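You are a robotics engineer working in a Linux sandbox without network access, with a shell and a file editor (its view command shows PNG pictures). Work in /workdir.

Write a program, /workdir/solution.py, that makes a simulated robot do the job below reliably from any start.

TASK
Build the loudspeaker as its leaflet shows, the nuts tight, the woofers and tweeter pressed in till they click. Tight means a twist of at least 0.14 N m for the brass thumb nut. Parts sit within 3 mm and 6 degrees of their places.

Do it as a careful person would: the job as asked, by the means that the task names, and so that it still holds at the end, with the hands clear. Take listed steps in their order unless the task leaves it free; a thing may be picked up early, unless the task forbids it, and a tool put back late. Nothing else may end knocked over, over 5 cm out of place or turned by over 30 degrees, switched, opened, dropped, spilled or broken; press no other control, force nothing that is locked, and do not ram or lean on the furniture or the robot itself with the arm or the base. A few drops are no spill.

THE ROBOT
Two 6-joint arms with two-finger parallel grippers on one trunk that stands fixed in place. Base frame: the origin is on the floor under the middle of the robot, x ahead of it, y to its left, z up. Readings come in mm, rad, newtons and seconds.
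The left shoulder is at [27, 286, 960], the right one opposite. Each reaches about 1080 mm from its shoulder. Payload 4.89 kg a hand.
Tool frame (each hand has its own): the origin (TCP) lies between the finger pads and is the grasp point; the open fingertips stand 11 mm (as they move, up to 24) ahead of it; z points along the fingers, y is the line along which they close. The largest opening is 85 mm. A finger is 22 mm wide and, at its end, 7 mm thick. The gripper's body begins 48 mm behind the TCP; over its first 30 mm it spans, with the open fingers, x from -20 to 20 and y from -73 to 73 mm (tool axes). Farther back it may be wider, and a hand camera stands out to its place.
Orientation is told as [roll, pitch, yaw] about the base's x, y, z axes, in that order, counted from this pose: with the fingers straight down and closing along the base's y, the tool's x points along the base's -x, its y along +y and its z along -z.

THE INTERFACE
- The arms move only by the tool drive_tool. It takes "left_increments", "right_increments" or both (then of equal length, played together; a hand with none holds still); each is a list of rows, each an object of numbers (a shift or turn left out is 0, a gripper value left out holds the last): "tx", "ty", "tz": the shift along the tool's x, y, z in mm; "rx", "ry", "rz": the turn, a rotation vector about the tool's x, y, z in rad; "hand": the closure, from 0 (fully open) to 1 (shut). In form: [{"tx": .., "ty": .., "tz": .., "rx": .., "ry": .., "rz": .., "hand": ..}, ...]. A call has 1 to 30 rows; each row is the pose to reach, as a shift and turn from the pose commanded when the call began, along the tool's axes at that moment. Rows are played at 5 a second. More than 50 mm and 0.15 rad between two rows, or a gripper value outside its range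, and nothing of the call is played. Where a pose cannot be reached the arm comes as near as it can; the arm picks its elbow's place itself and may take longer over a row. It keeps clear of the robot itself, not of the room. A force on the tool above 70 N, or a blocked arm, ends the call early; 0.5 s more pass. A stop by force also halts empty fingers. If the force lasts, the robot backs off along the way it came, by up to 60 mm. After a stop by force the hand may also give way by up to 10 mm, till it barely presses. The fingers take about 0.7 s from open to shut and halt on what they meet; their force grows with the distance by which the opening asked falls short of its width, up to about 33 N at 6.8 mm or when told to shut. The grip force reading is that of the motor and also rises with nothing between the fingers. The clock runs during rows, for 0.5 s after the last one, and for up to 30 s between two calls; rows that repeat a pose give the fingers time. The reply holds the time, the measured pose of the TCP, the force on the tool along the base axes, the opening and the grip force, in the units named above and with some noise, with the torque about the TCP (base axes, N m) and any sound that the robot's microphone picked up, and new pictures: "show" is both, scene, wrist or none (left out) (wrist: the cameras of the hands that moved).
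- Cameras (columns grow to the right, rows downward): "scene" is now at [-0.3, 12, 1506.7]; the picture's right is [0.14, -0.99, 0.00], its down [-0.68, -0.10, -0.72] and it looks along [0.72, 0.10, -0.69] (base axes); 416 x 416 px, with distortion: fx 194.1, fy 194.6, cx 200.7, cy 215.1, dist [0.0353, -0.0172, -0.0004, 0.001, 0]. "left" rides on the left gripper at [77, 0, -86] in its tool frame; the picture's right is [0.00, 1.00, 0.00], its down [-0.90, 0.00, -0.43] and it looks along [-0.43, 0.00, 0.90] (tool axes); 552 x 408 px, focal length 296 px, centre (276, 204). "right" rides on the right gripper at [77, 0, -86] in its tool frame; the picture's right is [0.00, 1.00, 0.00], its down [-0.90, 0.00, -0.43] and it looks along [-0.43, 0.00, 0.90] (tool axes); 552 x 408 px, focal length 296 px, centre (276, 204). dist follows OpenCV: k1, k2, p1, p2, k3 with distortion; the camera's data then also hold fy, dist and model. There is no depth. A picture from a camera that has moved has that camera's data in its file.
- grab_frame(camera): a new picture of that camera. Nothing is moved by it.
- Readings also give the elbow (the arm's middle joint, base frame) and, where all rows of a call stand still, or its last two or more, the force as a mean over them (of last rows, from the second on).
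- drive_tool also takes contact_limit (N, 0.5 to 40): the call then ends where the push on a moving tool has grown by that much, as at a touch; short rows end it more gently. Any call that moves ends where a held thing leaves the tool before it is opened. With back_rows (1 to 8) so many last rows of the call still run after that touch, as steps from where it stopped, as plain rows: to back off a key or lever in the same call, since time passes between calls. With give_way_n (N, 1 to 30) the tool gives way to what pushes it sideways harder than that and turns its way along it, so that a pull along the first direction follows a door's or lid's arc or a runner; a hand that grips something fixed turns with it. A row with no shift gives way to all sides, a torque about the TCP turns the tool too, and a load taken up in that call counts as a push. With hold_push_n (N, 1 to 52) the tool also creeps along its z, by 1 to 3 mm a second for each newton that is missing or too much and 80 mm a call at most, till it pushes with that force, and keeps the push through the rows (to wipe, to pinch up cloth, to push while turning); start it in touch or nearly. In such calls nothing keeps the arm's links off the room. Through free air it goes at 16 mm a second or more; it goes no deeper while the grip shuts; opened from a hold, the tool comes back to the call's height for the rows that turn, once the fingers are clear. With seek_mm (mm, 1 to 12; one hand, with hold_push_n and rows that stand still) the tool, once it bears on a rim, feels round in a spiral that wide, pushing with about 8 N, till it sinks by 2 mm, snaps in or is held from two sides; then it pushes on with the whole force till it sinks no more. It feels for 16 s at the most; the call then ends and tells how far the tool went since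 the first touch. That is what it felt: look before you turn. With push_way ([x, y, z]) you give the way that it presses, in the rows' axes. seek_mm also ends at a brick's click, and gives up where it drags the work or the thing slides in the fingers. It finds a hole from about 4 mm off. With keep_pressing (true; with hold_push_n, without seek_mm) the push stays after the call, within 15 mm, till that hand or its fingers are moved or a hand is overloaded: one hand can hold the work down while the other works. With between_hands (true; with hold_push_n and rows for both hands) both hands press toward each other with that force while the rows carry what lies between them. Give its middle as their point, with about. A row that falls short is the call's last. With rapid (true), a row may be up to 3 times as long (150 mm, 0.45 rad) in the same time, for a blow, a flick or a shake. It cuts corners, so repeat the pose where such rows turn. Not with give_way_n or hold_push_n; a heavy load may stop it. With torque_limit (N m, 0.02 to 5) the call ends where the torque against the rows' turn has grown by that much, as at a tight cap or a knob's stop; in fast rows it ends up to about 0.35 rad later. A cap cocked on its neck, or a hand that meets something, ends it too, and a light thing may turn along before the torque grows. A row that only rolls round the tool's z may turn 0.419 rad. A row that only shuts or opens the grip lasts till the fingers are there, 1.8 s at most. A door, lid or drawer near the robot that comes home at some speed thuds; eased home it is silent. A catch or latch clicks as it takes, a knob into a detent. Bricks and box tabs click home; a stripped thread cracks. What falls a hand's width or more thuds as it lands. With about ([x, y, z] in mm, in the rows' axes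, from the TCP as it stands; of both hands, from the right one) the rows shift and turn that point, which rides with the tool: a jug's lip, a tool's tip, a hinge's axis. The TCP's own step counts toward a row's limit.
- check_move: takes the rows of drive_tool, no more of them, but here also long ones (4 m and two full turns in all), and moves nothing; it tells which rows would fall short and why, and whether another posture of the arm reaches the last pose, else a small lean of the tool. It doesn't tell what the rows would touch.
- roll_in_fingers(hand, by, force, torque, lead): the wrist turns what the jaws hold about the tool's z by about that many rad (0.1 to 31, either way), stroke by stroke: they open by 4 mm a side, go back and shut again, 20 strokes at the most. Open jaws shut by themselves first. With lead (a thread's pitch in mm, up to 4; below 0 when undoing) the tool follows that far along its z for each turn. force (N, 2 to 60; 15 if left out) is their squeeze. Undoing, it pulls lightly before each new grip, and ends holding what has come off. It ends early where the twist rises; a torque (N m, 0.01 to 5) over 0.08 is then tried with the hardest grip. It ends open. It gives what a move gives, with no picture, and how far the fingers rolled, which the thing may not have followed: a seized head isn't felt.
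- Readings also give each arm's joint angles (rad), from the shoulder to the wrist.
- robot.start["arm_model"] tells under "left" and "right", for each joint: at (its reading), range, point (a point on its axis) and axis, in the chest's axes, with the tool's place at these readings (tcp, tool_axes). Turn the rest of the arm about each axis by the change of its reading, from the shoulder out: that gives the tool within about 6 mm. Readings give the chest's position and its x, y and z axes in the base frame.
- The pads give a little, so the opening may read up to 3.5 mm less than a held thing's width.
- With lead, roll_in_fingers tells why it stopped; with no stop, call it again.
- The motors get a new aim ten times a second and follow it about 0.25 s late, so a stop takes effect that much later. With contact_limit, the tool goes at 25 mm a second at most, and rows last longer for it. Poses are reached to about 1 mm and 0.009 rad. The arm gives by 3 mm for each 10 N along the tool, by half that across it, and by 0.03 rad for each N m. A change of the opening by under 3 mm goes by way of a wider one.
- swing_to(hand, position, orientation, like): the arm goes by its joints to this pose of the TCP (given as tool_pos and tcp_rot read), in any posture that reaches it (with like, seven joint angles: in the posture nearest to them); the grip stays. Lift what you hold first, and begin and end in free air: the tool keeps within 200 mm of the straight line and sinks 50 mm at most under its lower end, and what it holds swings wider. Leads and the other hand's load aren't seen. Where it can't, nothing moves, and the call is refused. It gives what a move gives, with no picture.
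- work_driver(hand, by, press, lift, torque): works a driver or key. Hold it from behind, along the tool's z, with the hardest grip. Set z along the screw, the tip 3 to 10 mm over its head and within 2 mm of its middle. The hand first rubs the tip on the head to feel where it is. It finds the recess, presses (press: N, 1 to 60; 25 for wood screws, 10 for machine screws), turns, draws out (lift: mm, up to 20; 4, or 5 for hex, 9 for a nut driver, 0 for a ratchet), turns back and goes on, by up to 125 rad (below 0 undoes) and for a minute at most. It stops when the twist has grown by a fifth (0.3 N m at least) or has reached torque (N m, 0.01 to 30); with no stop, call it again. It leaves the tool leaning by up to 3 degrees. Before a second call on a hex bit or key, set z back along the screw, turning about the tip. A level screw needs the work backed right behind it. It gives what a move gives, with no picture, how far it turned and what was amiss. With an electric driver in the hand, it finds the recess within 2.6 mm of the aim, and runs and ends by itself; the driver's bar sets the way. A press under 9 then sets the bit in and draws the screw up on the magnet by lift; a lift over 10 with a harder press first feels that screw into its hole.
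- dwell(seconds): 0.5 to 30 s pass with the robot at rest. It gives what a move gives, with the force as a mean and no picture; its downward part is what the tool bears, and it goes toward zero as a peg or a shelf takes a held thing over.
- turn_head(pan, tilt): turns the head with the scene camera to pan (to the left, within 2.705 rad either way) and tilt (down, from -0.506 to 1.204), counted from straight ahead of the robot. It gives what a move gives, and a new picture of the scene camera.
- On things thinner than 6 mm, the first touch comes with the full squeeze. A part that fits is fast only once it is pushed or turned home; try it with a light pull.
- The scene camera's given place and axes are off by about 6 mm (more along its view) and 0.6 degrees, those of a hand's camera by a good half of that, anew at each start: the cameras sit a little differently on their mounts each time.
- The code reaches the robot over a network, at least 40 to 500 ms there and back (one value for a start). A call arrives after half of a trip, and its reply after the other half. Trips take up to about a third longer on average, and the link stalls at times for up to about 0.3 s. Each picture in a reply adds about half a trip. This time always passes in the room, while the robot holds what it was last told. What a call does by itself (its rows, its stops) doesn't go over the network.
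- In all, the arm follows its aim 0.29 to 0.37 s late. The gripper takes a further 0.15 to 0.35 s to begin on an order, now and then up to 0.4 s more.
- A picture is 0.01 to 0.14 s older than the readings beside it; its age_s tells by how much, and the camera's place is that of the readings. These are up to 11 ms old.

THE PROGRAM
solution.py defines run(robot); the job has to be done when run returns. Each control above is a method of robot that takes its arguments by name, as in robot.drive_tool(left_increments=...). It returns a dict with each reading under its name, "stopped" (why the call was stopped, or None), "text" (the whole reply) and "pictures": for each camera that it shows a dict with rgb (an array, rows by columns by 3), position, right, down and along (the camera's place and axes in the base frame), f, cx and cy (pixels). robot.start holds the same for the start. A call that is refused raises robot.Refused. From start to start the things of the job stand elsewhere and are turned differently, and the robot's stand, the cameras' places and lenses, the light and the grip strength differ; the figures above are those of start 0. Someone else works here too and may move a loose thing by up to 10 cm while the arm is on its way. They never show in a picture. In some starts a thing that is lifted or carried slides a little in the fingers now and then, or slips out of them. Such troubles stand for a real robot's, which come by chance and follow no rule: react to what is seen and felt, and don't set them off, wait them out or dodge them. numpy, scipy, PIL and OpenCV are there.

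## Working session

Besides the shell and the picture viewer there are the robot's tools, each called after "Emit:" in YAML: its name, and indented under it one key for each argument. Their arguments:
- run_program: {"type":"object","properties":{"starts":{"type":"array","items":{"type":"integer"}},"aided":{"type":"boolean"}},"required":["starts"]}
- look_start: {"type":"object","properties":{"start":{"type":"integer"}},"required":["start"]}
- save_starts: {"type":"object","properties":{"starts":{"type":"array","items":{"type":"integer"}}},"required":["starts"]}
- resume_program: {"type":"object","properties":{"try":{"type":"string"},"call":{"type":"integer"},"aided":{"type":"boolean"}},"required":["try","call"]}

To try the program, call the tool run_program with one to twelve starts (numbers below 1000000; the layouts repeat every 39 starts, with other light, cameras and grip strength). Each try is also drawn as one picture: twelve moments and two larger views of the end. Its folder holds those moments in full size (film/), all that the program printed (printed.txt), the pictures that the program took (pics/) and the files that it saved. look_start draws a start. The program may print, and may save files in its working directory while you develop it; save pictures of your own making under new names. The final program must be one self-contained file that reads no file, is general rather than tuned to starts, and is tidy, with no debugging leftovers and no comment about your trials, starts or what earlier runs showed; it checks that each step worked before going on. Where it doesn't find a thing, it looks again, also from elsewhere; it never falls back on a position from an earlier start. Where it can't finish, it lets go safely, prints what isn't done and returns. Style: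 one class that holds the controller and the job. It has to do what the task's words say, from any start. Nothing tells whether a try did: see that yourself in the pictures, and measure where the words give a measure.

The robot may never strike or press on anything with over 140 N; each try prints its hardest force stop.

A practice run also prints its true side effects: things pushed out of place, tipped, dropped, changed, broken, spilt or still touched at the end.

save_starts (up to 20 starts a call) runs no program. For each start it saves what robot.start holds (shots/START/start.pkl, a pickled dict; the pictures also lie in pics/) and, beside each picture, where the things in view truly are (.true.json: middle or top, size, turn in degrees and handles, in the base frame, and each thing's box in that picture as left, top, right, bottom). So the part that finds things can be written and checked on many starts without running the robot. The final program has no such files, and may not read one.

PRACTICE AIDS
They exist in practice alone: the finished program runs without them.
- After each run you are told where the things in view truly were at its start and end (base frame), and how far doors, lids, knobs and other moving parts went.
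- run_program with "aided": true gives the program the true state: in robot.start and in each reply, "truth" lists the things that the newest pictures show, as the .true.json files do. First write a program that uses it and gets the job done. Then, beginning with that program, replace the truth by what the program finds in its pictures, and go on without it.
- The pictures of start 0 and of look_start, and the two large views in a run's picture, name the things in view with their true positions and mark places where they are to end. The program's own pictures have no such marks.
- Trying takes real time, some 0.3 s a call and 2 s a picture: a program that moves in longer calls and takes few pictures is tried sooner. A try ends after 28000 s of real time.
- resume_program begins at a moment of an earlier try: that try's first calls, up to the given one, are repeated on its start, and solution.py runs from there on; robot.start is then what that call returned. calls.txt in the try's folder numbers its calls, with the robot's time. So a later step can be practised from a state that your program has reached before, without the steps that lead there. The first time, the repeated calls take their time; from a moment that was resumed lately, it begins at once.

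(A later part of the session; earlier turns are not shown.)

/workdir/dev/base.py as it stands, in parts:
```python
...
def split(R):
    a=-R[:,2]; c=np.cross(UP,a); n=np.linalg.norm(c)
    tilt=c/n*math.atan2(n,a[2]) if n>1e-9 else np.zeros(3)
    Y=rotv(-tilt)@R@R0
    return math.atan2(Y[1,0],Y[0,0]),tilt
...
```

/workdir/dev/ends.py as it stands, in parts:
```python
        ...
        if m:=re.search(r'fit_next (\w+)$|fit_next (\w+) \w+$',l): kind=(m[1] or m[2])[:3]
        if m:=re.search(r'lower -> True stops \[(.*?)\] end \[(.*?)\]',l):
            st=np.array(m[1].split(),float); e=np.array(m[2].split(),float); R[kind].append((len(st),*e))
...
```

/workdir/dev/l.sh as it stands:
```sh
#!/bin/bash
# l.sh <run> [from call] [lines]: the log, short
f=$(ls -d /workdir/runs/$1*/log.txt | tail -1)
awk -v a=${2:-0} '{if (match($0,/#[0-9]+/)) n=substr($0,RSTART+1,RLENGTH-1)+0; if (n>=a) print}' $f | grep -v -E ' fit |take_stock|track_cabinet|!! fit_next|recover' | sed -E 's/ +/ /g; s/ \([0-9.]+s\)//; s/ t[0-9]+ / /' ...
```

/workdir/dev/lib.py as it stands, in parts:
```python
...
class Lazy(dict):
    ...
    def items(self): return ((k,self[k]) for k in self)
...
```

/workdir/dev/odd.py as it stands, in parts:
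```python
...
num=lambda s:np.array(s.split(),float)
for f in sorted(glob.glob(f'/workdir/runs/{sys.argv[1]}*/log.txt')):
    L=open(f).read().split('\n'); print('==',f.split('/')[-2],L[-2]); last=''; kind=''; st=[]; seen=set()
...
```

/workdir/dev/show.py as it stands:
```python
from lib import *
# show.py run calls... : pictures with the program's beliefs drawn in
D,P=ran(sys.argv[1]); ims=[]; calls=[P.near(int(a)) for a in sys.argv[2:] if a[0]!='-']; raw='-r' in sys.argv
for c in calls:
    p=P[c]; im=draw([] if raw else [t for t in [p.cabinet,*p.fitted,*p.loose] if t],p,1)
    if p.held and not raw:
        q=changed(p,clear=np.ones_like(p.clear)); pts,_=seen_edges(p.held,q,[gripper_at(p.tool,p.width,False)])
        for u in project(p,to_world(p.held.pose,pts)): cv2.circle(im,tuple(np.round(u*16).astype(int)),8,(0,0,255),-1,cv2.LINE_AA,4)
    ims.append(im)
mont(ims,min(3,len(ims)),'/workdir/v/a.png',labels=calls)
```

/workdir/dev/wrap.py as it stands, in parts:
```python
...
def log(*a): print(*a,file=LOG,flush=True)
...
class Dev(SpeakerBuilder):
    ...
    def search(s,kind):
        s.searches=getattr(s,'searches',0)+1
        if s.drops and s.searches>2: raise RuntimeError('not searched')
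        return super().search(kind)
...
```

Emit:
run_program:
  starts: [104,105,106,107,108,109,110,111,112,113,114,115]
  aided: true

```text
start 104: the program ran to its end; ended at 1585 s after 562 calls; force stops 0; side effects: spk brace0 on the floor; picture: runs/034_start104/film.png
truly, at the start (base frame, mm): speaker cabinet middle [821.0, 119.0, 788.0], turned -99.0 degrees; cabinet brace middle [631.0, 492.0, 778.0], turned 2.0 degrees; cabinet brace middle [636.0, 352.0, 778.0], turned 2.0 degrees; crossover board middle [926.0, -176.0, 759.0], turned -171.0 degrees; damping pad middle [643.0, 126.0, 750.0], turned 122.0 degrees; damping pad middle [655.0, 261.0, 755.0], turned -11.0 degrees; front baffle middle [833.0, 428.0, 764.0], turned -88.0 degrees; woofer middle [632.0, -158.0, 766.0], turned 47.0 degrees; woofer middle [790.0, -135.0, 766.0], turned 178.0 degrees; tweeter middle [765.0, -287.0, 761.0], turned -123.0 degrees; brass thumb nut middle [807.0, -72.0, 754.0], turned -67.0 degrees; brass thumb nut middle [880.0, -244.0, 754.0], turned -13.0 degrees; brass thumb nut middle [852.0, -163.0, 754.0], turned 178.0 degrees; brass thumb nut middle [587.0, -245.0, 746.0], turned -56.0 degrees; speaker parts board middle [766.0, -173.0, 744.0], turned -90.0 degrees
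truly, at the end (base frame, mm): speaker cabinet middle [776.0, 104.0, 788.0], turned -98.0 degrees; cabinet brace middle [312.0, 385.0, 3.0], turned -53.0 degrees; cabinet brace middle [782.0, 140.0, 782.0], turned -98.0 degrees; crossover board middle [776.0, 104.0, 768.0], turned 82.0 degrees; damping pad middle [787.0, 177.0, 762.0], turned 81.0 degrees; damping pad middle [765.0, 31.0, 762.0], turned -98.0 degrees; front baffle middle [775.0, 104.0, 819.0], turned -98.0 degrees; woofer middle [632.0, -158.0, 766.0], turned 47.0 degrees; woofer middle [790.0, -135.0, 766.0], turned 178.0 degrees; tweeter middle [765.0, -287.0, 761.0], turned -123.0 degrees; brass thumb nut middle [807.0, -72.0, 754.0], turned -67.0 degrees; brass thumb nut middle [880.0, -244.0, 754.0], turned -13.0 degrees; brass thumb nut middle [852.0, -163.0, 754.0], turned 178.0 degrees; brass thumb nut middle [587.0, -245.0, 746.0], turned -56.0 degrees
Setback: dropped on purpose.
Setback: the crossover board does not go into its seat.
Setback: the crossover board slipped out of the fingers.
Setback: dropped on purpose.
Setback: dropped on purpose.
Setback: dropped on purpose.
Setback: dropped on purpose.
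Setback: no brace is to be seen.
Setback: no brace is to be seen.
Setback: not searched.
Setback: not searched.
Setback: not searched.
Setback: dropped on purpose.
Setback: not searched.
Setback: the baffle is not where it was.
The loudspeaker is built.

start 105: the program ran to its end; ended at 1011 s after 407 calls; force stops 1, the hardest at 72 N; side effects: spk baffle on the floor; picture: runs/034_start105/film.png
truly, at the start (base frame, mm): speaker cabinet middle [799.0, 7.0, 788.0], turned -87.0 degrees; cabinet brace middle [654.0, 419.0, 778.0], turned -2.0 degrees; cabinet brace middle [650.0, 279.0, 778.0], turned -2.0 degrees; crossover board middle [726.0, -273.0, 760.0], turned -176.0 degrees; damping pad middle [735.0, 318.0, 758.0], turned -117.0 degrees; damping pad middle [666.0, -71.0, 750.0], turned -154.0 degrees; front baffle middle [852.0, 343.0, 764.0], turned -92.0 degrees; woofer middle [637.0, -285.0, 766.0], turned 132.0 degrees; woofer middle [859.0, -315.0, 766.0], turned 21.0 degrees; tweeter middle [769.0, -360.0, 761.0], turned -139.0 degrees; brass thumb nut middle [662.0, 72.0, 746.0], turned 96.0 degrees; brass thumb nut middle [853.0, -380.0, 754.0], turned 12.0 degrees; brass thumb nut middle [784.0, -449.0, 746.0], turned 131.0 degrees; speaker parts board middle [766.0, -273.0, 744.0], turned -90.0 degrees; speaker panel board middle [782.0, 345.0, 750.0], turned -92.0 degrees
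truly, at the end (base frame, mm): speaker cabinet middle [645.0, 324.0, 805.0], turned -8.0 degrees; cabinet brace middle [609.0, 329.0, 798.0], turned -8.0 degrees; cabinet brace middle [681.0, 318.0, 800.0], turned 172.0 degrees; crossover board middle [644.0, 321.0, 786.0], turned 172.0 degrees; damping pad middle [572.0, 330.0, 778.0], turned 173.0 degrees; damping pad middle [712.0, 315.0, 781.0], turned -11.0 degrees; front baffle middle [-319.0, 325.0, 4.0], turned 7.0 degrees; woofer middle [637.0, -285.0, 766.0], turned 132.0 degrees; woofer middle [859.0, -315.0, 766.0], turned 21.0 degrees; tweeter middle [769.0, -360.0, 761.0], turned -139.0 degrees; brass thumb nut middle [662.0, 72.0, 746.0], turned 96.0 degrees
Setback: dropped on purpose.
Setback: dropped on purpose.
Setback: dropped on purpose.
Setback: dropped on purpose.
Setback: dropped on purpose.
Setback: dropped on purpose.
Setback: the left arm did not get where it was sent.
Setback: the left arm did not get where it was sent.
Setback: the left arm did not get where it was sent.
Setback: the left arm did not get where it was sent.
Setback: the left arm did not get where it was sent.
Gave up: too many setbacks. Not fitted: 1 x baffle, 4 x thumb nut, 1 x tweeter, 2 x woofer.
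Could not clear the hand: the baffle slipped out of the fingers.

start 106: the program ran to its end; ended at 1042 s after 441 calls; force stops 1, the hardest at 70 N; side effects: none; picture: runs/034_start106/film.png
truly, at the start (base frame, mm): speaker cabinet middle [792.0, 82.0, 788.0], turned -5.0 degrees; cabinet brace middle [682.0, 408.0, 778.0], turned 7.0 degrees; cabinet brace middle [701.0, 270.0, 778.0], turned 7.0 degrees; crossover board middle [965.0, -9.0, 752.0], turned -2.0 degrees; damping pad middle [765.0, 451.0, 758.0], turned 45.0 degrees; damping pad middle [772.0, 261.0, 758.0], turned 40.0 degrees; front baffle middle [890.0, 365.0, 764.0], turned -83.0 degrees; woofer middle [816.0, -285.0, 766.0], turned -139.0 degrees; woofer middle [795.0, -412.0, 758.0], turned 143.0 degrees; tweeter middle [658.0, -395.0, 753.0], turned -161.0 degrees; brass thumb nut middle [982.0, -143.0, 754.0], turned 81.0 degrees; brass thumb nut middle [673.0, -231.0, 754.0], turned 92.0 degrees; brass thumb nut middle [950.0, -170.0, 754.0], turned 78.0 degrees; brass thumb nut middle [701.0, -48.0, 746.0], turned 14.0 degrees; speaker parts board middle [820.0, -243.0, 744.0], turned -96.0 degrees; speaker panel board middle [820.0, 356.0, 750.0], turned -83.0 degrees
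truly, at the end (base frame, mm): speaker cabinet middle [748.0, 53.0, 788.0], turned -56.0 degrees; cabinet brace middle [727.0, 83.0, 782.0], turned -57.0 degrees; cabinet brace middle [768.0, 23.0, 782.0], turned 124.0 degrees; crossover board middle [748.0, 53.0, 768.0], turned -56.0 degrees; damping pad middle [789.0, -9.0, 762.0], turned 124.0 degrees; damping pad middle [706.0, 114.0, 762.0], turned 124.0 degrees; front baffle middle [747.0, 52.0, 819.0], turned -56.0 degrees; woofer middle [816.0, -285.0, 766.0], turned -139.0 degrees; woofer middle [795.0, -412.0, 758.0], turned 143.0 degrees; tweeter middle [658.0, -395.0, 753.0], turned -161.0 degrees; brass thumb nut middle [673.0, -231.0, 754.0], turned 92.0 degrees; brass thumb nut middle [701.0, -48.0, 746.0], turned 14.0 degrees
Setback: dropped on purpose.
Setback: dropped on purpose.
Setback: dropped on purpose.
Setback: dropped on purpose.
Setback: there is no way to grip the brace.
Setback: the fingers did not close on the brace as they should.
Setback: dropped on purpose.
Setback: dropped on purpose.
The loudspeaker is built.

start 107: the program ran to its end; ended at 2296 s after 704 calls; force stops 0; side effects: none; picture: runs/034_start107/film.png
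truly, at the start (base frame, mm): speaker cabinet middle [802.0, -22.0, 788.0], turned -3.0 degrees; cabinet brace middle [632.0, 351.0, 778.0], turned 4.0 degrees; cabinet brace middle [643.0, 212.0, 778.0], turned 4.0 degrees; crossover board middle [819.0, -508.0, 752.0], turned -47.0 degrees; damping pad middle [709.0, 307.0, 758.0], turned -166.0 degrees; damping pad middle [729.0, 177.0, 758.0], turned 54.0 degrees; front baffle middle [837.0, 297.0, 764.0], turned -86.0 degrees; woofer middle [868.0, -380.0, 766.0], turned -121.0 degrees; woofer middle [739.0, -270.0, 766.0], turned -65.0 degrees; tweeter middle [900.0, -300.0, 761.0], turned -23.0 degrees; brass thumb nut middle [617.0, -96.0, 746.0], turned -120.0 degrees; brass thumb nut middle [633.0, 51.0, 746.0], turned 38.0 degrees; brass thumb nut middle [725.0, -335.0, 754.0], turned -174.0 degrees; brass thumb nut middle [622.0, -445.0, 754.0], turned -161.0 degrees; speaker parts board middle [762.0, -318.0, 744.0], turned -89.0 degrees; speaker panel board middle [767.0, 291.0, 750.0], turned -86.0 degrees
truly, at the end (base frame, mm): speaker cabinet middle [759.0, -40.0, 788.0], turned -80.0 degrees; cabinet brace middle [753.0, -3.0, 782.0], turned -81.0 degrees; cabinet brace middle [759.0, -54.0, 788.0], turned 57.0 degrees; crossover board middle [759.0, -40.0, 768.0], turned -80.0 degrees; damping pad middle [771.0, -113.0, 762.0], turned -80.0 degrees; damping pad middle [746.0, 33.0, 762.0], turned -81.0 degrees; front baffle middle [825.0, 50.0, 792.0], turned -80.0 degrees; woofer middle [868.0, -380.0, 766.0], turned -121.0 degrees; woofer middle [739.0, -270.0, 766.0], turned -65.0 degrees; tweeter middle [900.0, -300.0, 761.0], turned -23.0 degrees; brass thumb nut middle [617.0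, -96.0, 746.0], turned -120.0 degrees; brass thumb nut middle [633.0, 51.0, 746.0], turned 38.0 degrees; brass thumb nut middle [725.0, -335.0, 754.0], turned -174.0 degrees; brass thumb nut middle [622.0, -445.0, 754.0], turned -161.0 degrees
Setback: dropped on purpose.
Setback: the crossover board slipped out of the fingers.
Setback: the crossover board does not go into its seat.
Setback: dropped on purpose.
Setback: dropped on purpose.
Setback: dropped on purpose.
Setback: the brace does not go into its seat.
Setback: the brace does not go into its seat.
Setback: the brace does not go into its seat.
Setback: no brace is to be seen.
Setback: the brace is not where it was.
Setback: no brace is to be seen.
Setback: the brace is not where it was.
Setback: not searched.
Setback: not searched.
Setback: dropped on purpose.
Setback: not searched.
Setback: not searched.
Setback: not searched.
Setback: not searched.
Setback: not searched.
Gave up: too many setbacks. Not fitted: 1 x baffle, 4 x thumb nut, 1 x tweeter, 2 x woofer.

start 108: the program ran to its end; ended at 2188 s after 744 calls; force stops 0; side effects: none; picture: runs/034_start108/film.png
truly, at the start (base frame, mm): speaker cabinet middle [712.0, 149.0, 788.0], turned 175.0 degrees; cabinet brace middle [636.0, 487.0, 778.0], turned 0.0 degrees; cabinet brace middle [636.0, 347.0, 778.0], turned 0.0 degrees; crossover board middle [606.0, -133.0, 758.0], turned 176.0 degrees; damping pad middle [694.0, 608.0, 750.0], turned -92.0 degrees; damping pad middle [895.0, 227.0, 750.0], turned 117.0 degrees; front baffle middle [836.0, 417.0, 764.0], turned -90.0 degrees; woofer middle [845.0, -227.0, 766.0], turned -92.0 degrees; woofer middle [852.0, -55.0, 766.0], turned -119.0 degrees; tweeter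 middle [840.0, -349.0, 753.0], turned -77.0 degrees; brass thumb nut middle [634.0, 29.0, 746.0], turned 82.0 degrees; brass thumb nut middle [626.0, -317.0, 751.0], turned -174.0 degrees; brass thumb nut middle [777.0, -149.0, 754.0], turned -53.0 degrees; brass thumb nut middle [689.0, -224.0, 754.0], turned 116.0 degrees; speaker panel board middle [766.0, 417.0, 750.0], turned -90.0 degrees; speaker parts board middle [770.0, -166.0, 744.0], turned -89.0 degrees
truly, at the end (base frame, mm): speaker cabinet middle [696.0, 120.0, 788.0], turned 133.0 degrees; cabinet brace middle [671.0, 147.0, 782.0], turned -47.0 degrees; cabinet brace middle [646.0, 176.0, 783.0], turned 43.0 degrees; crossover board middle [695.0, 120.0, 768.0], turned 133.0 degrees; damping pad middle [632.0, 168.0, 762.0], turned -47.0 degrees; damping pad middle [746.0, 66.0, 762.0], turned 133.0 degrees; front baffle middle [696.0, 121.0, 819.0], turned -47.0 degrees; woofer middle [845.0, -227.0, 766.0], turned -92.0 degrees; woofer middle [852.0, -56.0, 766.0], turned -119.0 degrees; tweeter middle [840.0, -349.0, 753.0], turned -77.0 degrees; brass thumb nut middle [626.0, -317.0, 751.0], turned -174.0 degrees
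Setback: dropped on purpose.
Setback: dropped on purpose.
Setback: dropped on purpose.
Setback: dropped on purpose.
Setback: the brace is not where it was.
Setback: the brace is not where it was.
Setback: not searched.
Setback: the brace is not where it was.
Setback: not searched.
Setback: the brace is not where it was.
Setback: the damping pad is not seen near its place.
Setback: the damping pad is not seen near its place.
Setback: the damping pad is not seen near its place.
Setback: the damping pad is not seen near its place.
Setback: the damping pad is not seen near its place.
Setback: the damping pad is not seen near its place.
Setback: dropped on purpose.
The loudspeaker is built.

start 109: the program ran to its end; ended at 1271 s after 419 calls; force stops 0; side effects: none; picture: runs/034_start109/film.png
truly, at the start (base frame, mm): speaker cabinet middle [789.0, 80.0, 788.0], turned 95.0 degrees; cabinet brace middle [622.0, 455.0, 778.0], turned 1.0 degrees; cabinet brace middle [626.0, 315.0, 778.0], turned 1.0 degrees; crossover board middle [667.0, -187.0, 760.0], turned -16.0 degrees; damping pad middle [703.0, 493.0, 758.0], turned 119.0 degrees; damping pad middle [722.0, 308.0, 758.0], turned 0.0 degrees; front baffle middle [824.0, 391.0, 764.0], turned -89.0 degrees; woofer middle [631.0, 74.0, 758.0], turned -16.0 degrees; woofer middle [641.0, -310.0, 766.0], turned -13.0 degrees; tweeter middle [760.0, -287.0, 761.0], turned 153.0 degrees; brass thumb nut middle [637.0, 181.0, 746.0], turned 88.0 degrees; brass thumb nut middle [943.0, -171.0, 746.0], turned -113.0 degrees; brass thumb nut middle [610.0, -9.0, 746.0], turned -126.0 degrees; brass thumb nut middle [840.0, -280.0, 754.0], turned 137.0 degrees; speaker parts board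 middle [754.0, -231.0, 744.0], turned -92.0 degrees; speaker panel board middle [754.0, 389.0, 750.0], turned -89.0 degrees
truly, at the end (base frame, mm): speaker cabinet middle [789.0, 80.0, 788.0], turned 95.0 degrees; cabinet brace middle [786.0, 117.0, 782.0], turned -85.0 degrees; cabinet brace middle [613.0, 165.0, 752.0], turned -118.0 degrees; crossover board middle [790.0, 80.0, 768.0], turned -85.0 degrees; damping pad middle [782.0, 154.0, 762.0], turned 95.0 degrees; damping pad middle [796.0, 7.0, 762.0], turned 95.0 degrees; front baffle middle [789.0, 80.0, 819.0], turned -85.0 degrees; woofer middle [631.0, 74.0, 758.0], turned -16.0 degrees; woofer middle [641.0, -310.0, 766.0], turned -13.0 degrees; tweeter middle [760.0, -287.0, 761.0], turned 153.0 degrees; brass thumb nut middle [943.0, -171.0, 746.0], turned -113.0 degrees; brass thumb nut middle [610.0, -9.0, 746.0], turned -126.0 degrees; brass thumb nut middle [840.0, -280.0, 754.0], turned 137.0 degrees
Setback: dropped on purpose.
Setback: dropped on purpose.
Setback: dropped on purpose.
Setback: dropped on purpose.
Setback: no brace is to be seen.
Setback: the brace is not where it was.
Setback: not searched.
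Setback: not searched.
Setback: not searched.
Setback: not searched.
Setback: dropped on purpose.
The loudspeaker is built.

start 110: the program ran to its end; ended at 1397 s after 577 calls; force stops 0; side effects: none; picture: runs/034_start110/film.png
truly, at the start (base frame, mm): speaker cabinet middle [796.0, 22.0, 788.0], turned -90.0 degrees; cabinet brace middle [613.0, 387.0, 778.0], turned -1.0 degrees; cabinet brace middle [610.0, 247.0, 778.0], turned -1.0 degrees; crossover board middle [936.0, -282.0, 758.0], turned -111.0 degrees; damping pad middle [676.0, 459.0, 756.0], turned -93.0 degrees; damping pad middle [678.0, 304.0, 758.0], turned -126.0 degrees; front baffle middle [812.0, 312.0, 764.0], turned -91.0 degrees; woofer middle [680.0, -502.0, 758.0], turned -85.0 degrees; woofer middle [652.0, -67.0, 758.0], turned -39.0 degrees; tweeter middle [714.0, -272.0, 761.0], turned -84.0 degrees; brass thumb nut middle [686.0, 125.0, 746.0], turned 25.0 degrees; brass thumb nut middle [775.0, -139.0, 754.0], turned -128.0 degrees; brass thumb nut middle [588.0, -259.0, 746.0], turned -75.0 degrees; brass thumb nut middle [706.0, -219.0, 754.0], turned -144.0 degrees; speaker panel board middle [742.0, 314.0, 750.0], turned -91.0 degrees; speaker parts board middle [766.0, -273.0, 744.0], turned -90.0 degrees
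truly, at the end (base frame, mm): speaker cabinet middle [796.0, 23.0, 788.0], turned -90.0 degrees; cabinet brace middle [796.0, -14.0, 782.0], turned 90.0 degrees; cabinet brace middle [797.0, 59.0, 782.0], turned -90.0 degrees; crossover board middle [796.0, 23.0, 768.0], turned -90.0 degrees; damping pad middle [796.0, -51.0, 762.0], turned 90.0 degrees; damping pad middle [796.0, 98.0, 762.0], turned -91.0 degrees; front baffle middle [796.0, 23.0, 819.0], turned -90.0 degrees; woofer middle [680.0, -502.0, 758.0], turned -85.0 degrees; woofer middle [652.0, -67.0, 758.0], turned -39.0 degrees; tweeter middle [714.0, -272.0, 761.0], turned -84.0 degrees; brass thumb nut middle [775.0, -139.0, 754.0], turned -128.0 degrees; brass thumb nut middle [588.0, -259.0, 746.0], turned -75.0 degrees
Setback: dropped on purpose.
Setback: dropped on purpose.
Setback: dropped on purpose.
Setback: dropped on purpose.
Setback: dropped on purpose.
Setback: there is no way to grip the brace.
Setback: dropped on purpose.
Setback: the baffle is not where it was.
Setback: the baffle is not where it was.
The loudspeaker is built.

start 111: the program ran to its end; ended at 1152 s after 501 calls; force stops 0; side effects: none; picture: runs/034_start111/film.png
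truly, at the start (base frame, mm): speaker cabinet middle [789.0, 67.0, 788.0], turned -88.0 degrees; cabinet brace middle [642.0, 451.0, 778.0], turned -7.0 degrees; cabinet brace middle [624.0, 312.0, 778.0], turned -7.0 degrees; crossover board middle [661.0, 65.0, 752.0], turned 89.0 degrees; damping pad middle [669.0, 145.0, 750.0], turned 147.0 degrees; damping pad middle [680.0, 533.0, 755.0], turned 172.0 degrees; front baffle middle [831.0, 356.0, 764.0], turned -97.0 degrees; woofer middle [791.0, -386.0, 763.0], turned 116.0 degrees; woofer middle [788.0, -203.0, 766.0], turned -110.0 degrees; tweeter middle [896.0, -86.0, 761.0], turned -33.0 degrees; brass thumb nut middle [599.0, -310.0, 754.0], turned -67.0 degrees; brass thumb nut middle [767.0, -285.0, 754.0], turned 4.0 degrees; brass thumb nut middle [704.0, -300.0, 754.0], turned 161.0 degrees; brass thumb nut middle [860.0, -259.0, 754.0], turned -145.0 degrees; speaker parts board middle [754.0, -216.0, 744.0], turned -91.0 degrees; speaker panel board middle [761.0, 365.0, 750.0], turned -97.0 degrees
truly, at the end (base frame, mm): speaker cabinet middle [789.0, 66.0, 788.0], turned -88.0 degrees; cabinet brace middle [584.0, 458.0, 743.0], turned -159.0 degrees; cabinet brace middle [789.0, 102.0, 782.0], turned -88.0 degrees; crossover board middle [790.0, 66.0, 768.0], turned 92.0 degrees; damping pad middle [788.0, 139.0, 762.0], turned 92.0 degrees; damping pad middle [791.0, -8.0, 762.0], turned 91.0 degrees; front baffle middle [882.0, 119.0, 782.0], turned -88.0 degrees; woofer middle [791.0, -386.0, 763.0], turned 116.0 degrees; woofer middle [788.0, -203.0, 766.0], turned -110.0 degrees; tweeter middle [896.0, -86.0, 761.0], turned -33.0 degrees; brass thumb nut middle [599.0, -310.0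, 754.0], turned -67.0 degrees; brass thumb nut middle [767.0, -285.0, 754.0], turned 4.0 degrees; brass thumb nut middle [704.0, -300.0, 754.0], turned 161.0 degrees; brass thumb nut middle [860.0, -259.0, 754.0], turned -145.0 degrees
Setback: dropped on purpose.
Setback: dropped on purpose.
Setback: dropped on purpose.
Setback: dropped on purpose.
Setback: the brace slipped out of the fingers.
Setback: dropped on purpose.
Setback: there is no way to grip the brace.
Setback: there is no way to grip the brace.
Setback: there is no way to grip the brace.
Setback: there is no way to grip the brace.
Setback: there is no way to grip the brace.
Setback: dropped on purpose.
Setback: no baffle is to be seen.
Setback: no baffle is to be seen.
Setback: the baffle is not where it was.
Setback: not searched.
Setback: not searched.
Gave up: too many setbacks. Not fitted: 1 x baffle, 4 x thumb nut, 1 x tweeter, 2 x woofer.

start 112: the program ran to its end; ended at 4501 s after 1992 calls; force stops 0; side effects: none; picture: runs/034_start112/film.png
truly, at the start (base frame, mm): speaker cabinet middle [846.0, 72.0, 788.0], turned -90.0 degrees; cabinet brace middle [704.0, 457.0, 778.0], turned -5.0 degrees; cabinet brace middle [691.0, 318.0, 778.0], turned -5.0 degrees; crossover board middle [701.0, -12.0, 752.0], turned -19.0 degrees; damping pad middle [684.0, 147.0, 750.0], turned -60.0 degrees; damping pad middle [780.0, 284.0, 758.0], turned 149.0 degrees; front baffle middle [897.0, 370.0, 764.0], turned -95.0 degrees; woofer middle [909.0, -202.0, 766.0], turned -108.0 degrees; woofer middle [637.0, -160.0, 763.0], turned -151.0 degrees; tweeter middle [839.0, -326.0, 761.0], turned 95.0 degrees; brass thumb nut middle [730.0, -443.0, 746.0], turned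 -82.0 degrees; brass thumb nut middle [631.0, -18.0, 746.0], turned -6.0 degrees; brass thumb nut middle [994.0, -158.0, 746.0], turned -178.0 degrees; speaker parts board middle [829.0, -226.0, 744.0], turned -88.0 degrees; speaker panel board middle [827.0, 376.0, 750.0], turned -95.0 degrees
truly, at the end (base frame, mm): speaker cabinet middle [728.0, 53.0, 788.0], turned -64.0 degrees; cabinet brace middle [866.0, 129.0, 770.0], turned -105.0 degrees; cabinet brace middle [705.0, 99.0, 786.0], turned 26.0 degrees; crossover board middle [727.0, 52.0, 768.0], turned 116.0 degrees; damping pad middle [760.0, -14.0, 762.0], turned -65.0 degrees; damping pad middle [710.0, 124.0, 762.0], turned 116.0 degrees; front baffle middle [797.0, 126.0, 813.0], turned -70.0 degrees; woofer middle [909.0, -202.0, 766.0], turned -108.0 degrees; woofer middle [637.0, -160.0, 763.0], turned -151.0 degrees; tweeter middle [840.0, -326.0, 761.0], turned 95.0 degrees; brass thumb nut middle [730.0, -443.0, 746.0], turned -82.0 degrees; brass thumb nut middle [631.0, -18.0, 746.0], turned -6.0 degrees; brass thumb nut middle [994.0, -158.0, 746.0], turned -178.0 degrees
Setback: dropped on purpose.
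Setback: dropped on purpose.
Setback: the damping pad slipped out of the fingers.
Setback: dropped on purpose.
Setback: the damping pad slipped out of the fingers.
Setback: dropped on purpose.
Setback: the brace does not go into its seat.
Setback: the brace does not go into its seat.
Setback: the brace does not go into its seat.
Setback: the brace does not go into its seat.
Setback: the brace does not go into its seat.
Setback: the brace does not go into its seat.
Setback: the brace does not go into its seat.
Setback: the brace does not go into its seat.
Setback: the brace does not go into its seat.
Setback: the brace does not go into its seat.
Setback: the brace does not go into its seat.
Setback: the damping pad does not come to lie in its place.
Setback: the damping pad does not come to lie in its place.
Setback: the damping pad does not come to lie in its place.
Setback: the damping pad does not come to lie in its place.
Setback: the damping pad does not come to lie in its place.
Setback: the damping pad does not come to lie in its place.
Setback: dropped on purpose.
Setback: no baffle is to be seen.
Setback: no baffle is to be seen.
Setback: not searched.
Setback: not searched.
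Setback: not searched.
Gave up: too many setbacks. Not fitted: 1 x baffle, 4 x thumb nut, 1 x tweeter, 2 x woofer.

start 113: the program ran to its end; ended at 2023 s after 592 calls; force stops 0; side effects: none; picture: runs/034_start113/film.png
truly, at the start (base frame, mm): speaker cabinet middle [813.0, 26.0, 788.0], turned -89.0 degrees; cabinet brace middle [618.0, 388.0, 778.0], turned -1.0 degrees; cabinet brace middle [615.0, 248.0, 778.0], turned -1.0 degrees; crossover board middle [619.0, -264.0, 760.0], turned 100.0 degrees; damping pad middle [702.0, 402.0, 758.0], turned 157.0 degrees; damping pad middle [670.0, 155.0, 755.0], turned -162.0 degrees; front baffle middle [816.0, 313.0, 764.0], turned -91.0 degrees; woofer middle [650.0, -427.0, 762.0], turned -115.0 degrees; woofer middle [833.0, -380.0, 766.0], turned -163.0 degrees; tweeter middle [829.0, -144.0, 761.0], turned 88.0 degrees; brass thumb nut middle [680.0, -206.0, 754.0], turned 107.0 degrees; brass thumb nut middle [610.0, -26.0, 746.0], turned 22.0 degrees; brass thumb nut middle [698.0, 55.0, 746.0], turned 147.0 degrees; brass thumb nut middle [663.0, -332.0, 754.0], turned 93.0 degrees; speaker panel board middle [746.0, 315.0, 750.0], turned -91.0 degrees; speaker parts board middle [766.0, -273.0, 744.0], turned -90.0 degrees
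truly, at the end (base frame, mm): speaker cabinet middle [813.0, 25.0, 788.0], turned -89.0 degrees; cabinet brace middle [665.0, 125.0, 750.0], turned 153.0 degrees; cabinet brace middle [694.0, 80.0, 752.0], turned -50.0 degrees; crossover board middle [814.0, 25.0, 768.0], turned 91.0 degrees; damping pad middle [813.0, -49.0, 762.0], turned 91.0 degrees; damping pad middle [812.0, 99.0, 762.0], turned -90.0 degrees; front baffle middle [849.0, 220.0, 794.0], turned -93.0 degrees; woofer middle [650.0, -427.0, 762.0], turned -115.0 degrees; woofer middle [833.0, -380.0, 766.0], turned -163.0 degrees; tweeter middle [829.0, -144.0, 761.0], turned 88.0 degrees; brass thumb nut middle [680.0, -206.0, 754.0], turned 107.0 degrees; brass thumb nut middle [610.0, -26.0, 746.0], turned 22.0 degrees; brass thumb nut middle [663.0, -332.0, 754.0], turned 93.0 degrees
Setback: dropped on purpose.
Setback: there is no way to grip the crossover board.
Setback: dropped on purpose.
Setback: the damping pad slipped out of the fingers.
Setback: dropped on purpose.
Setback: dropped on purpose.
Setback: the brace slipped out of the fingers.
Setback: the brace is not where it was.
Setback: the brace is not where it was.
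Setback: the brace is not where it was.
Setback: there is no way to grip the brace.
Setback: the brace is not where it was.
Setback: the fingers met something on their way to the brace.
Setback: there is no way to grip the brace.
Setback: there is no way to grip the brace.
Setback: there is no way to grip the brace.
Setback: there is no way to grip the brace.
Setback: dropped on purpose.
Setback: not searched.
Setback: not searched.
Setback: not searched.
Setback: not searched.
Setback: not searched.
Gave up: too many setbacks. Not fitted: 1 x baffle, 4 x thumb nut, 1 x tweeter, 2 x woofer.

start 114: the program ran to its end; ended at 2334 s after 718 calls; force stops 0; side effects: none; picture: runs/034_start114/film.png
truly, at the start (base frame, mm): speaker cabinet middle [784.0, 10.0, 788.0], turned -89.0 degrees; cabinet brace middle [615.0, 393.0, 778.0], turned 4.0 degrees; cabinet brace middle [625.0, 253.0, 778.0], turned 4.0 degrees; crossover board middle [913.0, 9.0, 752.0], turned 7.0 degrees; damping pad middle [686.0, 487.0, 755.0], turned -39.0 degrees; damping pad middle [676.0, 159.0, 754.0], turned -162.0 degrees; front baffle middle [820.0, 338.0, 764.0], turned -86.0 degrees; woofer middle [596.0, -125.0, 758.0], turned -94.0 degrees; woofer middle [879.0, -348.0, 766.0], turned -152.0 degrees; tweeter middle [909.0, -208.0, 761.0], turned -87.0 degrees; brass thumb nut middle [690.0, -4.0, 746.0], turned 38.0 degrees; brass thumb nut middle [634.0, 46.0, 746.0], turned -143.0 degrees; brass thumb nut middle [798.0, -293.0, 754.0], turned 153.0 degrees; brass thumb nut middle [741.0, -330.0, 754.0], turned 153.0 degrees; speaker parts board middle [775.0, -292.0, 744.0], turned -92.0 degrees; speaker panel board middle [750.0, 332.0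, 750.0], turned -86.0 degrees
truly, at the end (base frame, mm): speaker cabinet middle [784.0, 11.0, 788.0], turned -89.0 degrees; cabinet brace middle [785.0, -26.0, 782.0], turned -89.0 degrees; cabinet brace middle [780.0, 58.0, 818.0], turned -72.0 degrees; crossover board middle [784.0, 11.0, 768.0], turned -89.0 degrees; damping pad middle [782.0, 85.0, 762.0], turned 91.0 degrees; damping pad middle [786.0, -64.0, 762.0], turned 90.0 degrees; front baffle middle [915.0, 14.0, 744.0], turned -95.0 degrees; woofer middle [596.0, -125.0, 758.0], turned -94.0 degrees; woofer middle [879.0, -348.0, 766.0], turned -152.0 degrees; tweeter middle [909.0, -208.0, 761.0], turned -87.0 degrees; brass thumb nut middle [690.0, -4.0, 746.0], turned 38.0 degrees; brass thumb nut middle [798.0, -293.0, 754.0], turned 153.0 degrees; brass thumb nut middle [741.0, -330.0, 754.0], turned 153.0 degrees
Setback: dropped on purpose.
Setback: dropped on purpose.
Setback: dropped on purpose.
Setback: dropped on purpose.
Setback: the brace does not go into its seat.
Setback: dropped on purpose.
Setback: there is no way to grip the brace.
Setback: the brace is not where it was.
Setback: the brace is not where it was.
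Setback: no brace is to be seen.
Setback: no brace is to be seen.
Setback: not searched.
Setback: not searched.
Setback: not searched.
Setback: the damping pad is not seen near its place.
Setback: the damping pad is not seen near its place.
Setback: the damping pad is not seen near its place.
Setback: the damping pad is not seen near its place.
Setback: the damping pad is not seen near its place.
Setback: the damping pad is not seen near its place.
Setback: dropped on purpose.
Setback: there is no way to grip the baffle.
Setback: there is no way to grip the baffle.
Setback: there is no way to grip the baffle.
Setback: there is no way to grip the baffle.
Setback: there is no way to grip the baffle.
Gave up: too many setbacks. Not fitted: 1 x baffle, 4 x thumb nut, 1 x tweeter, 2 x woofer.

start 115: the program ran to its end; ended at 1404 s after 486 calls; force stops 0; side effects: none; picture: runs/034_start115/film.png
truly, at the start (base frame, mm): speaker cabinet middle [796.0, 22.0, 788.0], turned -90.0 degrees; cabinet brace middle [641.0, 408.0, 778.0], turned -5.0 degrees; cabinet brace middle [627.0, 269.0, 778.0], turned -5.0 degrees; crossover board middle [741.0, -204.0, 760.0], turned -5.0 degrees; damping pad middle [725.0, 339.0, 758.0], turned -127.0 degrees; damping pad middle [679.0, 223.0, 758.0], turned 98.0 degrees; front baffle middle [833.0, 320.0, 764.0], turned -95.0 degrees; woofer middle [656.0, 92.0, 758.0], turned 20.0 degrees; woofer middle [743.0, -515.0, 758.0], turned -11.0 degrees; tweeter middle [874.0, -305.0, 761.0], turned 166.0 degrees; brass thumb nut middle [802.0, -411.0, 754.0], turned -168.0 degrees; brass thumb nut middle [670.0, -71.0, 746.0], turned 106.0 degrees; brass thumb nut middle [649.0, -9.0, 746.0], turned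 -44.0 degrees; speaker parts board middle [746.0, -321.0, 744.0], turned -87.0 degrees; speaker panel board middle [763.0, 326.0, 750.0], turned -95.0 degrees
truly, at the end (base frame, mm): speaker cabinet middle [796.0, 21.0, 788.0], turned -90.0 degrees; cabinet brace middle [795.0, -16.0, 782.0], turned -90.0 degrees; cabinet brace middle [796.0, 58.0, 782.0], turned -90.0 degrees; crossover board middle [797.0, 21.0, 768.0], turned -90.0 degrees; damping pad middle [795.0, -54.0, 762.0], turned -90.0 degrees; damping pad middle [796.0, 95.0, 762.0], turned 90.0 degrees; front baffle middle [796.0, 22.0, 819.0], turned -90.0 degrees; woofer middle [656.0, 92.0, 758.0], turned 20.0 degrees; woofer middle [743.0, -515.0, 758.0], turned -11.0 degrees; tweeter middle [874.0, -305.0, 761.0], turned 166.0 degrees; brass thumb nut middle [802.0, -411.0, 754.0], turned -168.0 degrees; brass thumb nut middle [670.0, -71.0, 746.0], turned 106.0 degrees; brass thumb nut middle [649.0, -9.0, 746.0], turned -44.0 degrees
Setback: dropped on purpose.
Setback: dropped on purpose.
Setback: dropped on purpose.
Setback: dropped on purpose.
Setback: dropped on purpose.
Setback: no brace is to be seen.
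Setback: the brace is not where it was.
Setback: no brace is to be seen.
Setback: the brace is not where it was.
Setback: not searched.
Setback: dropped on purpose.
Setback: the baffle slipped out of the fingers.
The loudspeaker is built.
```

```bash
cd /workdir; cat > dev/drops.py <<'E'
# drops.py <run>: what followed each drop, one line each
import sys,glob,re
for f in sorted(glob.glob(f'/workdir/runs/{sys.argv[1]}*/log.txt')):
    print('==',f.split('/')[-2]); cur=None; out=[]
    for l in open(f):
        l=re.sub(r'\s+',' ',l.strip()); c=(re.search(r'#(\d+)',l) or [0,''])[1]
        if m:=re.search(r'DROPPED (\w+)',l): cur=[f'#{c} {m[1][:5]}']; out.append(cur); seen=0; continue
        if not cur: continue
        if m:=re.search(r'recover -> TRUE (.*) \(',l):
            if not seen: cur.append(re.sub(r'\. ?',' ',m[1]).replace('[ ','[').replace(' ]',']')); seen=1
        elif m:=re.search(r'!! (fit_next|adjust|recover): (.*)',l):
            k={'no way':'NOGRIP','not where':'LOST','to be seen':'UNSEEN','into its seat':'NOSEAT','slipped':'slip','searched':'','purpose':'','met some':'MET','did not close':'CLOSE','get where':'ARM','not seen near':'PADUNSEEN','come to lie':'PADOFF'}
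            t=next((v for a,v in k.items() if a in m[2]),m[2])
            if t and t+'*'!=cur[-1]: cur.append(t) if t!=cur[-1] else cur.__setitem__(-1,t+'*')
        elif 'SKIPPED' in l: cur.append('SKIP')
        elif 'lower -> True' in l: cur.append('ok@'+c)
    for o in out:
        if len(sys.argv)<3 or len([x for x in o if x.isupper() or '*' in x]): print('  ',' '.join(o)[:200])
E
python dev/drops.py 034
```

```text
== 034_start104
   #84 cross [-206 -113 20]T0 NOSEAT slip ok@183
   #207 dampi [2 135 10]T0 [138 143 15]T8 ok@232
   #254 dampi [74 0 22]T0 [-7 45 85]T0 ok@279
   #299 brace [363 200 38]T0 [186 136 38]T0 ok@322
   #343 brace [214 500 -737]T90 [37 0 42]T0 UNSEEN* SKIP
   #516 baffl [5 -138 9]T178 LOST ok@552
== 034_start105
   #51 cross [-200 79 26]T113 ok@92
   #116 dampi [314 46 18]T0 [-67 2 22]T0
   #150 dampi [65 7 22]T180 [-74 -1 22]T0
   #225 brace [420 120 38]T0 [170 86 7]T86
   #290 brace [419 121 38]T0 [-39 167 30]T0 ok@313 ok@337
   #373 baffl [105 -49 79]T0 ARM*
== 034_start106
   #96 cross [-13 -103 12]T0 ok@118
   #142 dampi [322 -238 18]T0 [154 -128 18]T0 ok@165
   #185 dampi [120 -116 18]T0 [74 0 22]T0 ok@208
   #227 brace [332 -145 38]T0 [167 -44 15]T73 NOGRIP CLOSE
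   #332 brace [338 -149 38]T0 [-218 49 38]T0 ok@355 ok@381
   #408 baffl [40 -117 10]T2 ok@432
== 034_start107
   #71 cross [-432 19 18]T9 slip NOSEAT ok@177
   #203 dampi [348 -15 18]T0 [214 13 18]T180 ok@247
   #266 dampi [-70 -3 22]T0 [74 -0 22]T180
   #314 brace [405 53 38]T0 [38 -2 84]T33 NOSEAT* ok@477 UNSEEN LOST UNSEEN LOST SKIP
   #676 baffl [77 -81 52]T55
== 034_start108
   #67 cross [-53 85 12]T180 ok@130
   #153 dampi [362 -329 10]T0 [-72 -130 10]T180
   #173 dampi [64 1 22]T0 [-71 -130 10]T180 ok@225
   #256 brace [313 -204 38]T0 [65 2 54]T79 ok@295 LOST* SKIP PADUNSEEN* SKIP
   #688 baffl [104 -266 24]T0 ok@735
== 034_start109
   #50 cross [-256 145 20]T0 ok@73
   #98 dampi [419 47 18]T0 [150 46 27]T59 ok@121
   #182 dampi [74 -0 22]T0 [-219 55 18]T0 ok@220
   #240 brace [388 131 38]T0 [101 167 12]T107 ok@264 UNSEEN LOST SKIP
   #386 baffl [63 -148 9]T178 ok@410
== 034_start110
   #71 cross [-14 -3 31]T21 ok@114
   #138 dampi [437 120 16]T14 [67 -6 22]T0
   #191 dampi [-10 107 10]T0 [76 0 22]T0 ok@234
   #256 brace [366 182 38]T0 [227 186 38]T0 ok@281
   #302 brace [98 89 13]T71 [36 -1 42]T0 NOGRIP ok@391
   #419 baffl [241 -20 50]T15 LOST* ok@567
== 034_start111
   #49 cross [1 131 12]T0 ok@72
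   #98 dampi [80 133 10]T180 [470 96 15]T9 ok@122
   #171 dampi [73 -0 22]T180 [9 155 10]T0 ok@194
   #213 brace [388 139 38]T0 [234 163 38]T0 slip ok@254
   #275 brace [399 195 3]T90 [37 0 42]T0 NOGRIP* SKIP
   #342 baffl [51 -94 42]T45 UNSEEN* LOST
== 034_start112
   #127 cross [-35 14 24]T180 ok@190
   #213 dampi [-313 144 18]T0 [186 -148 18]T0 slip ok@254
   #295 dampi [-312 146 18]T0 [76 0 22]T0 slip ok@356
   #386 brace [374 -154 38]T0 [50 -2 54]T111 NOSEAT* SKIP NOSEAT* SKIP PADOFF* SKIP
   #1823 baffl [36 -94 73]T9 UNSEEN*
== 034_start113
   #52 cross [16 -5 33]T29 NOGRIP ok@104
   #127 dampi [378 105 18]T0 [117 98 10]T0 slip
   #183 dampi [366 103 18]T0 [74 -0 22]T0 ok@206
   #241 brace [366 189 38]T0 [52 120 14]T70 slip LOST* NOGRIP SKIP LOST MET NOGRIP* SKIP
   #564 baffl [194 -39 54]T20
== 034_start114
   #94 cross [-170 62 20]T0 ok@117
   #153 dampi [479 88 15]T7 [89 46 96]T28
   #192 dampi [479 87 15]T7 [-60 -3 22]T0 ok@251
   #272 brace [387 161 38]T0 [59 4 83]T36 NOSEAT
   #322 brace [-138 48 30]T15 [47 3 78]T90 NOGRIP LOST ok@420 LOST UNSEEN* SKIP PADUNSEEN* SKIP
   #670 baffl [1 -131 4]T180 NOGRIP*
== 034_start115
   #51 cross [-175 45 17]T6 ok@73
   #99 dampi [317 72 18]T0 [165 87 16]T12 ok@122
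   #151 dampi [283 65 18]T0 [75 0 22]T0 ok@175
   #206 brace [387 154 38]T0 [228 140 38]T0 ok@232
   #253 brace [-37 1 42]T0 [37 0 42]T0 UNSEEN LOST UNSEEN LOST SKIP
   #435 baffl [252 -38 24]T8 slip ok@476
```

```bash
cd /workdir; dev/l.sh 034_start105 372 24 | cut -c1-260; grep -h 'STOP' runs/034_start106/log.txt | cut -c1-200 | head; cd dev; OMP_NUM_THREADS=1 timeout 300 python show.py 034_start105 378 383 389
```

```text
#373 !! DROPPED baffle row 9 [838.1 -15. 933.4]
 #373 !! insert: dropped on purpose
#379 fit_next baffle
 #379 pick baffl[841.5 113.5 818.4] y92.7 T0.0 m0.75 
 #383 inspect -> baffl[841. 113.8 819.3] y92.8 T0.1 m0.88 ERR[-0. -0.2 0.3] y-0.2 T0
 #390 pick -> True left w39.5 [840.2 146.4 862.8] y3 T1
 #390 insert (0, 0, 74)
 #391 STOP stopped in row 3 (left hand): the held thing left the tool; the commanded pose is now the measured one [842.1, 144.0, 873.5] [1.4, 2.1, -7.
FOLLOW [840.2 146.4 875.5] y3 T1 [847.1 41.5 937.2] y3 T0 [842.1 144. 873.5] y3 T1 6 t: 981.6 | left_tool_pos: [842.1, 144.0, 873.5] | left_tcp_rot: [
 #391 !! insert: the left arm did not get where it was sent
 #392 set_down
 #394 measure_load -> baffl[842.8 111.3 866. ] y92.9 T0.2 m0.00 ERR[-0.2 -0.7 4. ] y-0.1 T7
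 #395 STOP stopped in row 12 (left hand): the held thing left the tool; the commanded pose is now the measured one [857.7, 385.4, 851.2] [0.8, -0.1, 7
FOLLOW [841.5 143.1 884.7] y3 T0 [853.1 374.3 811.2] y-2 T0 [857.7 385.4 851.2] y-2 T4 11 t: 988.9 | left_tool_pos: [857.7, 385.4, 851.2] | left_tcp_r
 #395 !! set_down: the left arm did not get where it was sent
 #396 STOP stopped in row 6 (left hand): the held thing left the tool; the commanded pose is now the measured one [857.2, 388.0, 883.5] [1.1, -0.2, -5
FOLLOW [857.7 385.6 854.2] y-2 T4 [857.2 387.7 889.4] y-2 T4 [857.2 388. 883.5] y-2 T2 5 t: 991.6 | left_tool_pos: [857.2, 388.0, 883.5] | left_tcp_ro
 #396 set_down
 #398 measure_load -> baffl[856.1 356.1 867.9] y88.0 T2.0 m0.00 ERR[ 1.1 -0.9 9.9] y2.0 T10
 #399 STOP stopped in row 6 (left hand): the force on the tool passed its limit at 72 N (the readings are from after the [860.5, 380.5, 861.0] [-0.6, 
FOLLOW [857.3 388.4 885.7] y-2 T2 [853.1 374.3 811.2] y-2 T0 [860.5 380.5 861. ] y-2 T5 5 t: 996.1 | left_tool_pos: [860.5, 380.5, 861.0] | left_tcp_r
 #399 !! set_down: the left arm did not get where it was sent
 #400 STOP stopped in row 5 (left hand): the held thing left the tool; the commanded pose is now the measured one [860.7, 384.8, 876.7] [0.8, 2.2, 5.0
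FOLLOW [860.3 380.7 864. ] y-2 T5 [858.6 382.1 891.1] y-2 T5 [860.7 384.8 876.7] y-2 T4 4 t: 997.8 | left_tool_pos: [860.7, 384.8, 876.7] | left_tcp_r
     #94 STOP None ['thud'] [773.5, 67.4, 884.4] [-0.3, 0.3, 0.3] w 53.5
     #140 STOP None ['thud'] [753.0, 208.8, 885.0] [-0.1, -0.8, -0.4] w 76.4
     #225 STOP None ['thud'] [716.7, 170.2, 907.7] [-0.2, 0.4, 0.2] w 30.8
     #270 STOP stopped in row 1 (left hand): the force on the tool passed its limit at 70 N (the readings are from after the   [669.9, 242.3, 785.2] [0.5, -0.6, -0.3] w 30.4
```

View /workdir/v/a.png

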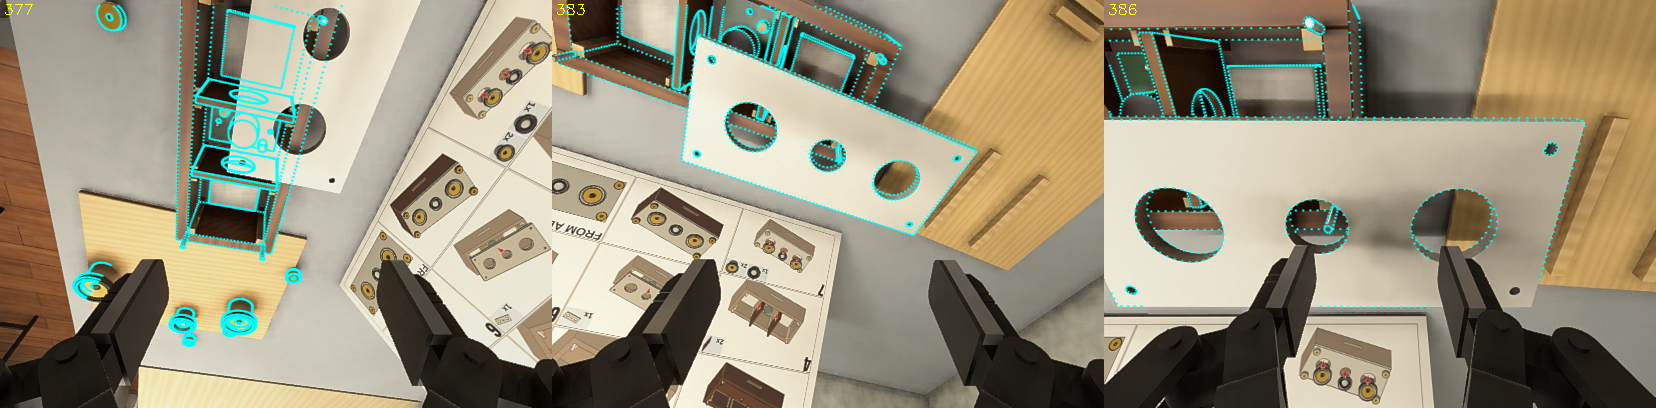

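```bash
cd /workdir; dev/l.sh 034_start106 227 36 | cut -c1-130; dev/l.sh 034_start105 401 8 | cut -c1-200; grep -n '^39[0-1]' runs/034_start105/calls.txt | cut -c1-300
```

```text
#227 !! DROPPED brace row 9 [716.7 170.2 907.7]
 #227 !! insert: dropped on purpose
#233 fit_next brace
 #233 drag brace[691.2 215.1 753.9] y92.8 T74.2 m0.67 [-16.78 24.87 0. ]
 #238 touch_top -> proud -4.5
 #241 pick brace[674.4 239.9 753.9] y92.8 T74.2 m0.67 
 #246 inspect -> brace[681.6 228.6 755.7] y-99.9 T76.5 m0.72 ERR[-0.4 0.6 -0.3] y22.1 T76
 #246 !! pick: there is no way to grip the brace
#251 fit_next brace
 #251 drag brace[681.6 228.6 755.7] y-99.9 T76.5 m0.72 [-16.75 24.89 0. ]
 #256 touch_top -> proud -7.5
 #259 pick brace[664.9 253.5 755.7] y-99.9 T76.5 m0.72 
 #264 inspect -> brace[671.4 243.6 756.6] y107.3 T91.4 m0.65 ERR[-0.6 0.6 -0.4] y-78.7 T88
 #270 STOP stopped in row 1 (left hand): the force on the tool passed its limit at 70 N (the readings are from after the [669.9, 2
 #270 !! pick: the fingers did not close on the brace as they should
#277 fit_next brace
 #277 pick brace[673.2 227.7 754.1] y91.1 T76.6 m0.71 
 #281 inspect -> brace[672.7 227.6 754.4] y91.0 T76.6 m0.70 ERR[-0.3 0.6 -0.6] y20.0 T76
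 #288 pick -> False left w60.3 [664.7 222.1 798.6] y2 T54
 #288 set_down 
 #290 measure_load -> brace[671.8 227.7 863.6] y91.1 T75.9 m0.00 ERR[-0.2 -0.3 -0.4] y19.1 T76
 #294 pick brace[888.5 130. 782.4] y-105.0 T90.0 m0.00 
 #300 inspect -> brace[888. 129.2 781.4] y74.7 T90.1 m0.73 ERR[-0. 0.2 -0.6] y-0.3 T90
 #309 pick -> False right w6.0 [863.5 136.1 811.5] y165 T38
 #309 set_down 
 #311 measure_load -> brace[888.1 130.1 896.2] y74.9 T88.1 m0.00 ERR[-0.9 0.1 1.2] y-0.1 T90
 #316 pick brace[ 828.5 -158. 778. ] y-75.0 T0.0 m0.00 
 #321 inspect -> brace[ 829.4 -156.6 777.9] y104.8 T0.0 m0.80 ERR[-0.6 0.4 -0.1] y-0.2 T0
 #329 pick -> True right w6.1 [ 828.4 -156.2 831.7] y15 T0
 #329 insert (-36, 0, 12.0)
#332 !! DROPPED brace row 1 [ 817.6 -129.2 904.3]
 #332 !! insert: dropped on purpose
#338 fit_next brace
 #338 pick brace[ 829.5 -156.1 777.9] y104.7 T0.0 m0.81 
 #342 inspect -> brace[ 829.2 -156.5 777.9] y104.8 T0.0 m0.84 ERR[ 0.2 -0.5 -0.1] y-0.2 T0
 #349 pick -> True right w5.9 [ 828.9 -156.9 830.7] y15 T0
#402 set_down
 #404 measure_load -> baffl[859.9 353.6 865.6] y88.2 T4.3 m0.00 ERR[ 1.9 -2.4 13.6] y-0.8 T9
 #405 !! set_down: the baffle slipped out of the fingers
 #406 STOP None ['thud'] [428.4, 364.5, 1075.2] [-1.4, -0.9, 0.2] w 0.2
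END calls 407 t 1011.3 real 1244 cpu 125
390:390 980.3 s drive_tool
391:391 981.6 s drive_tool
```

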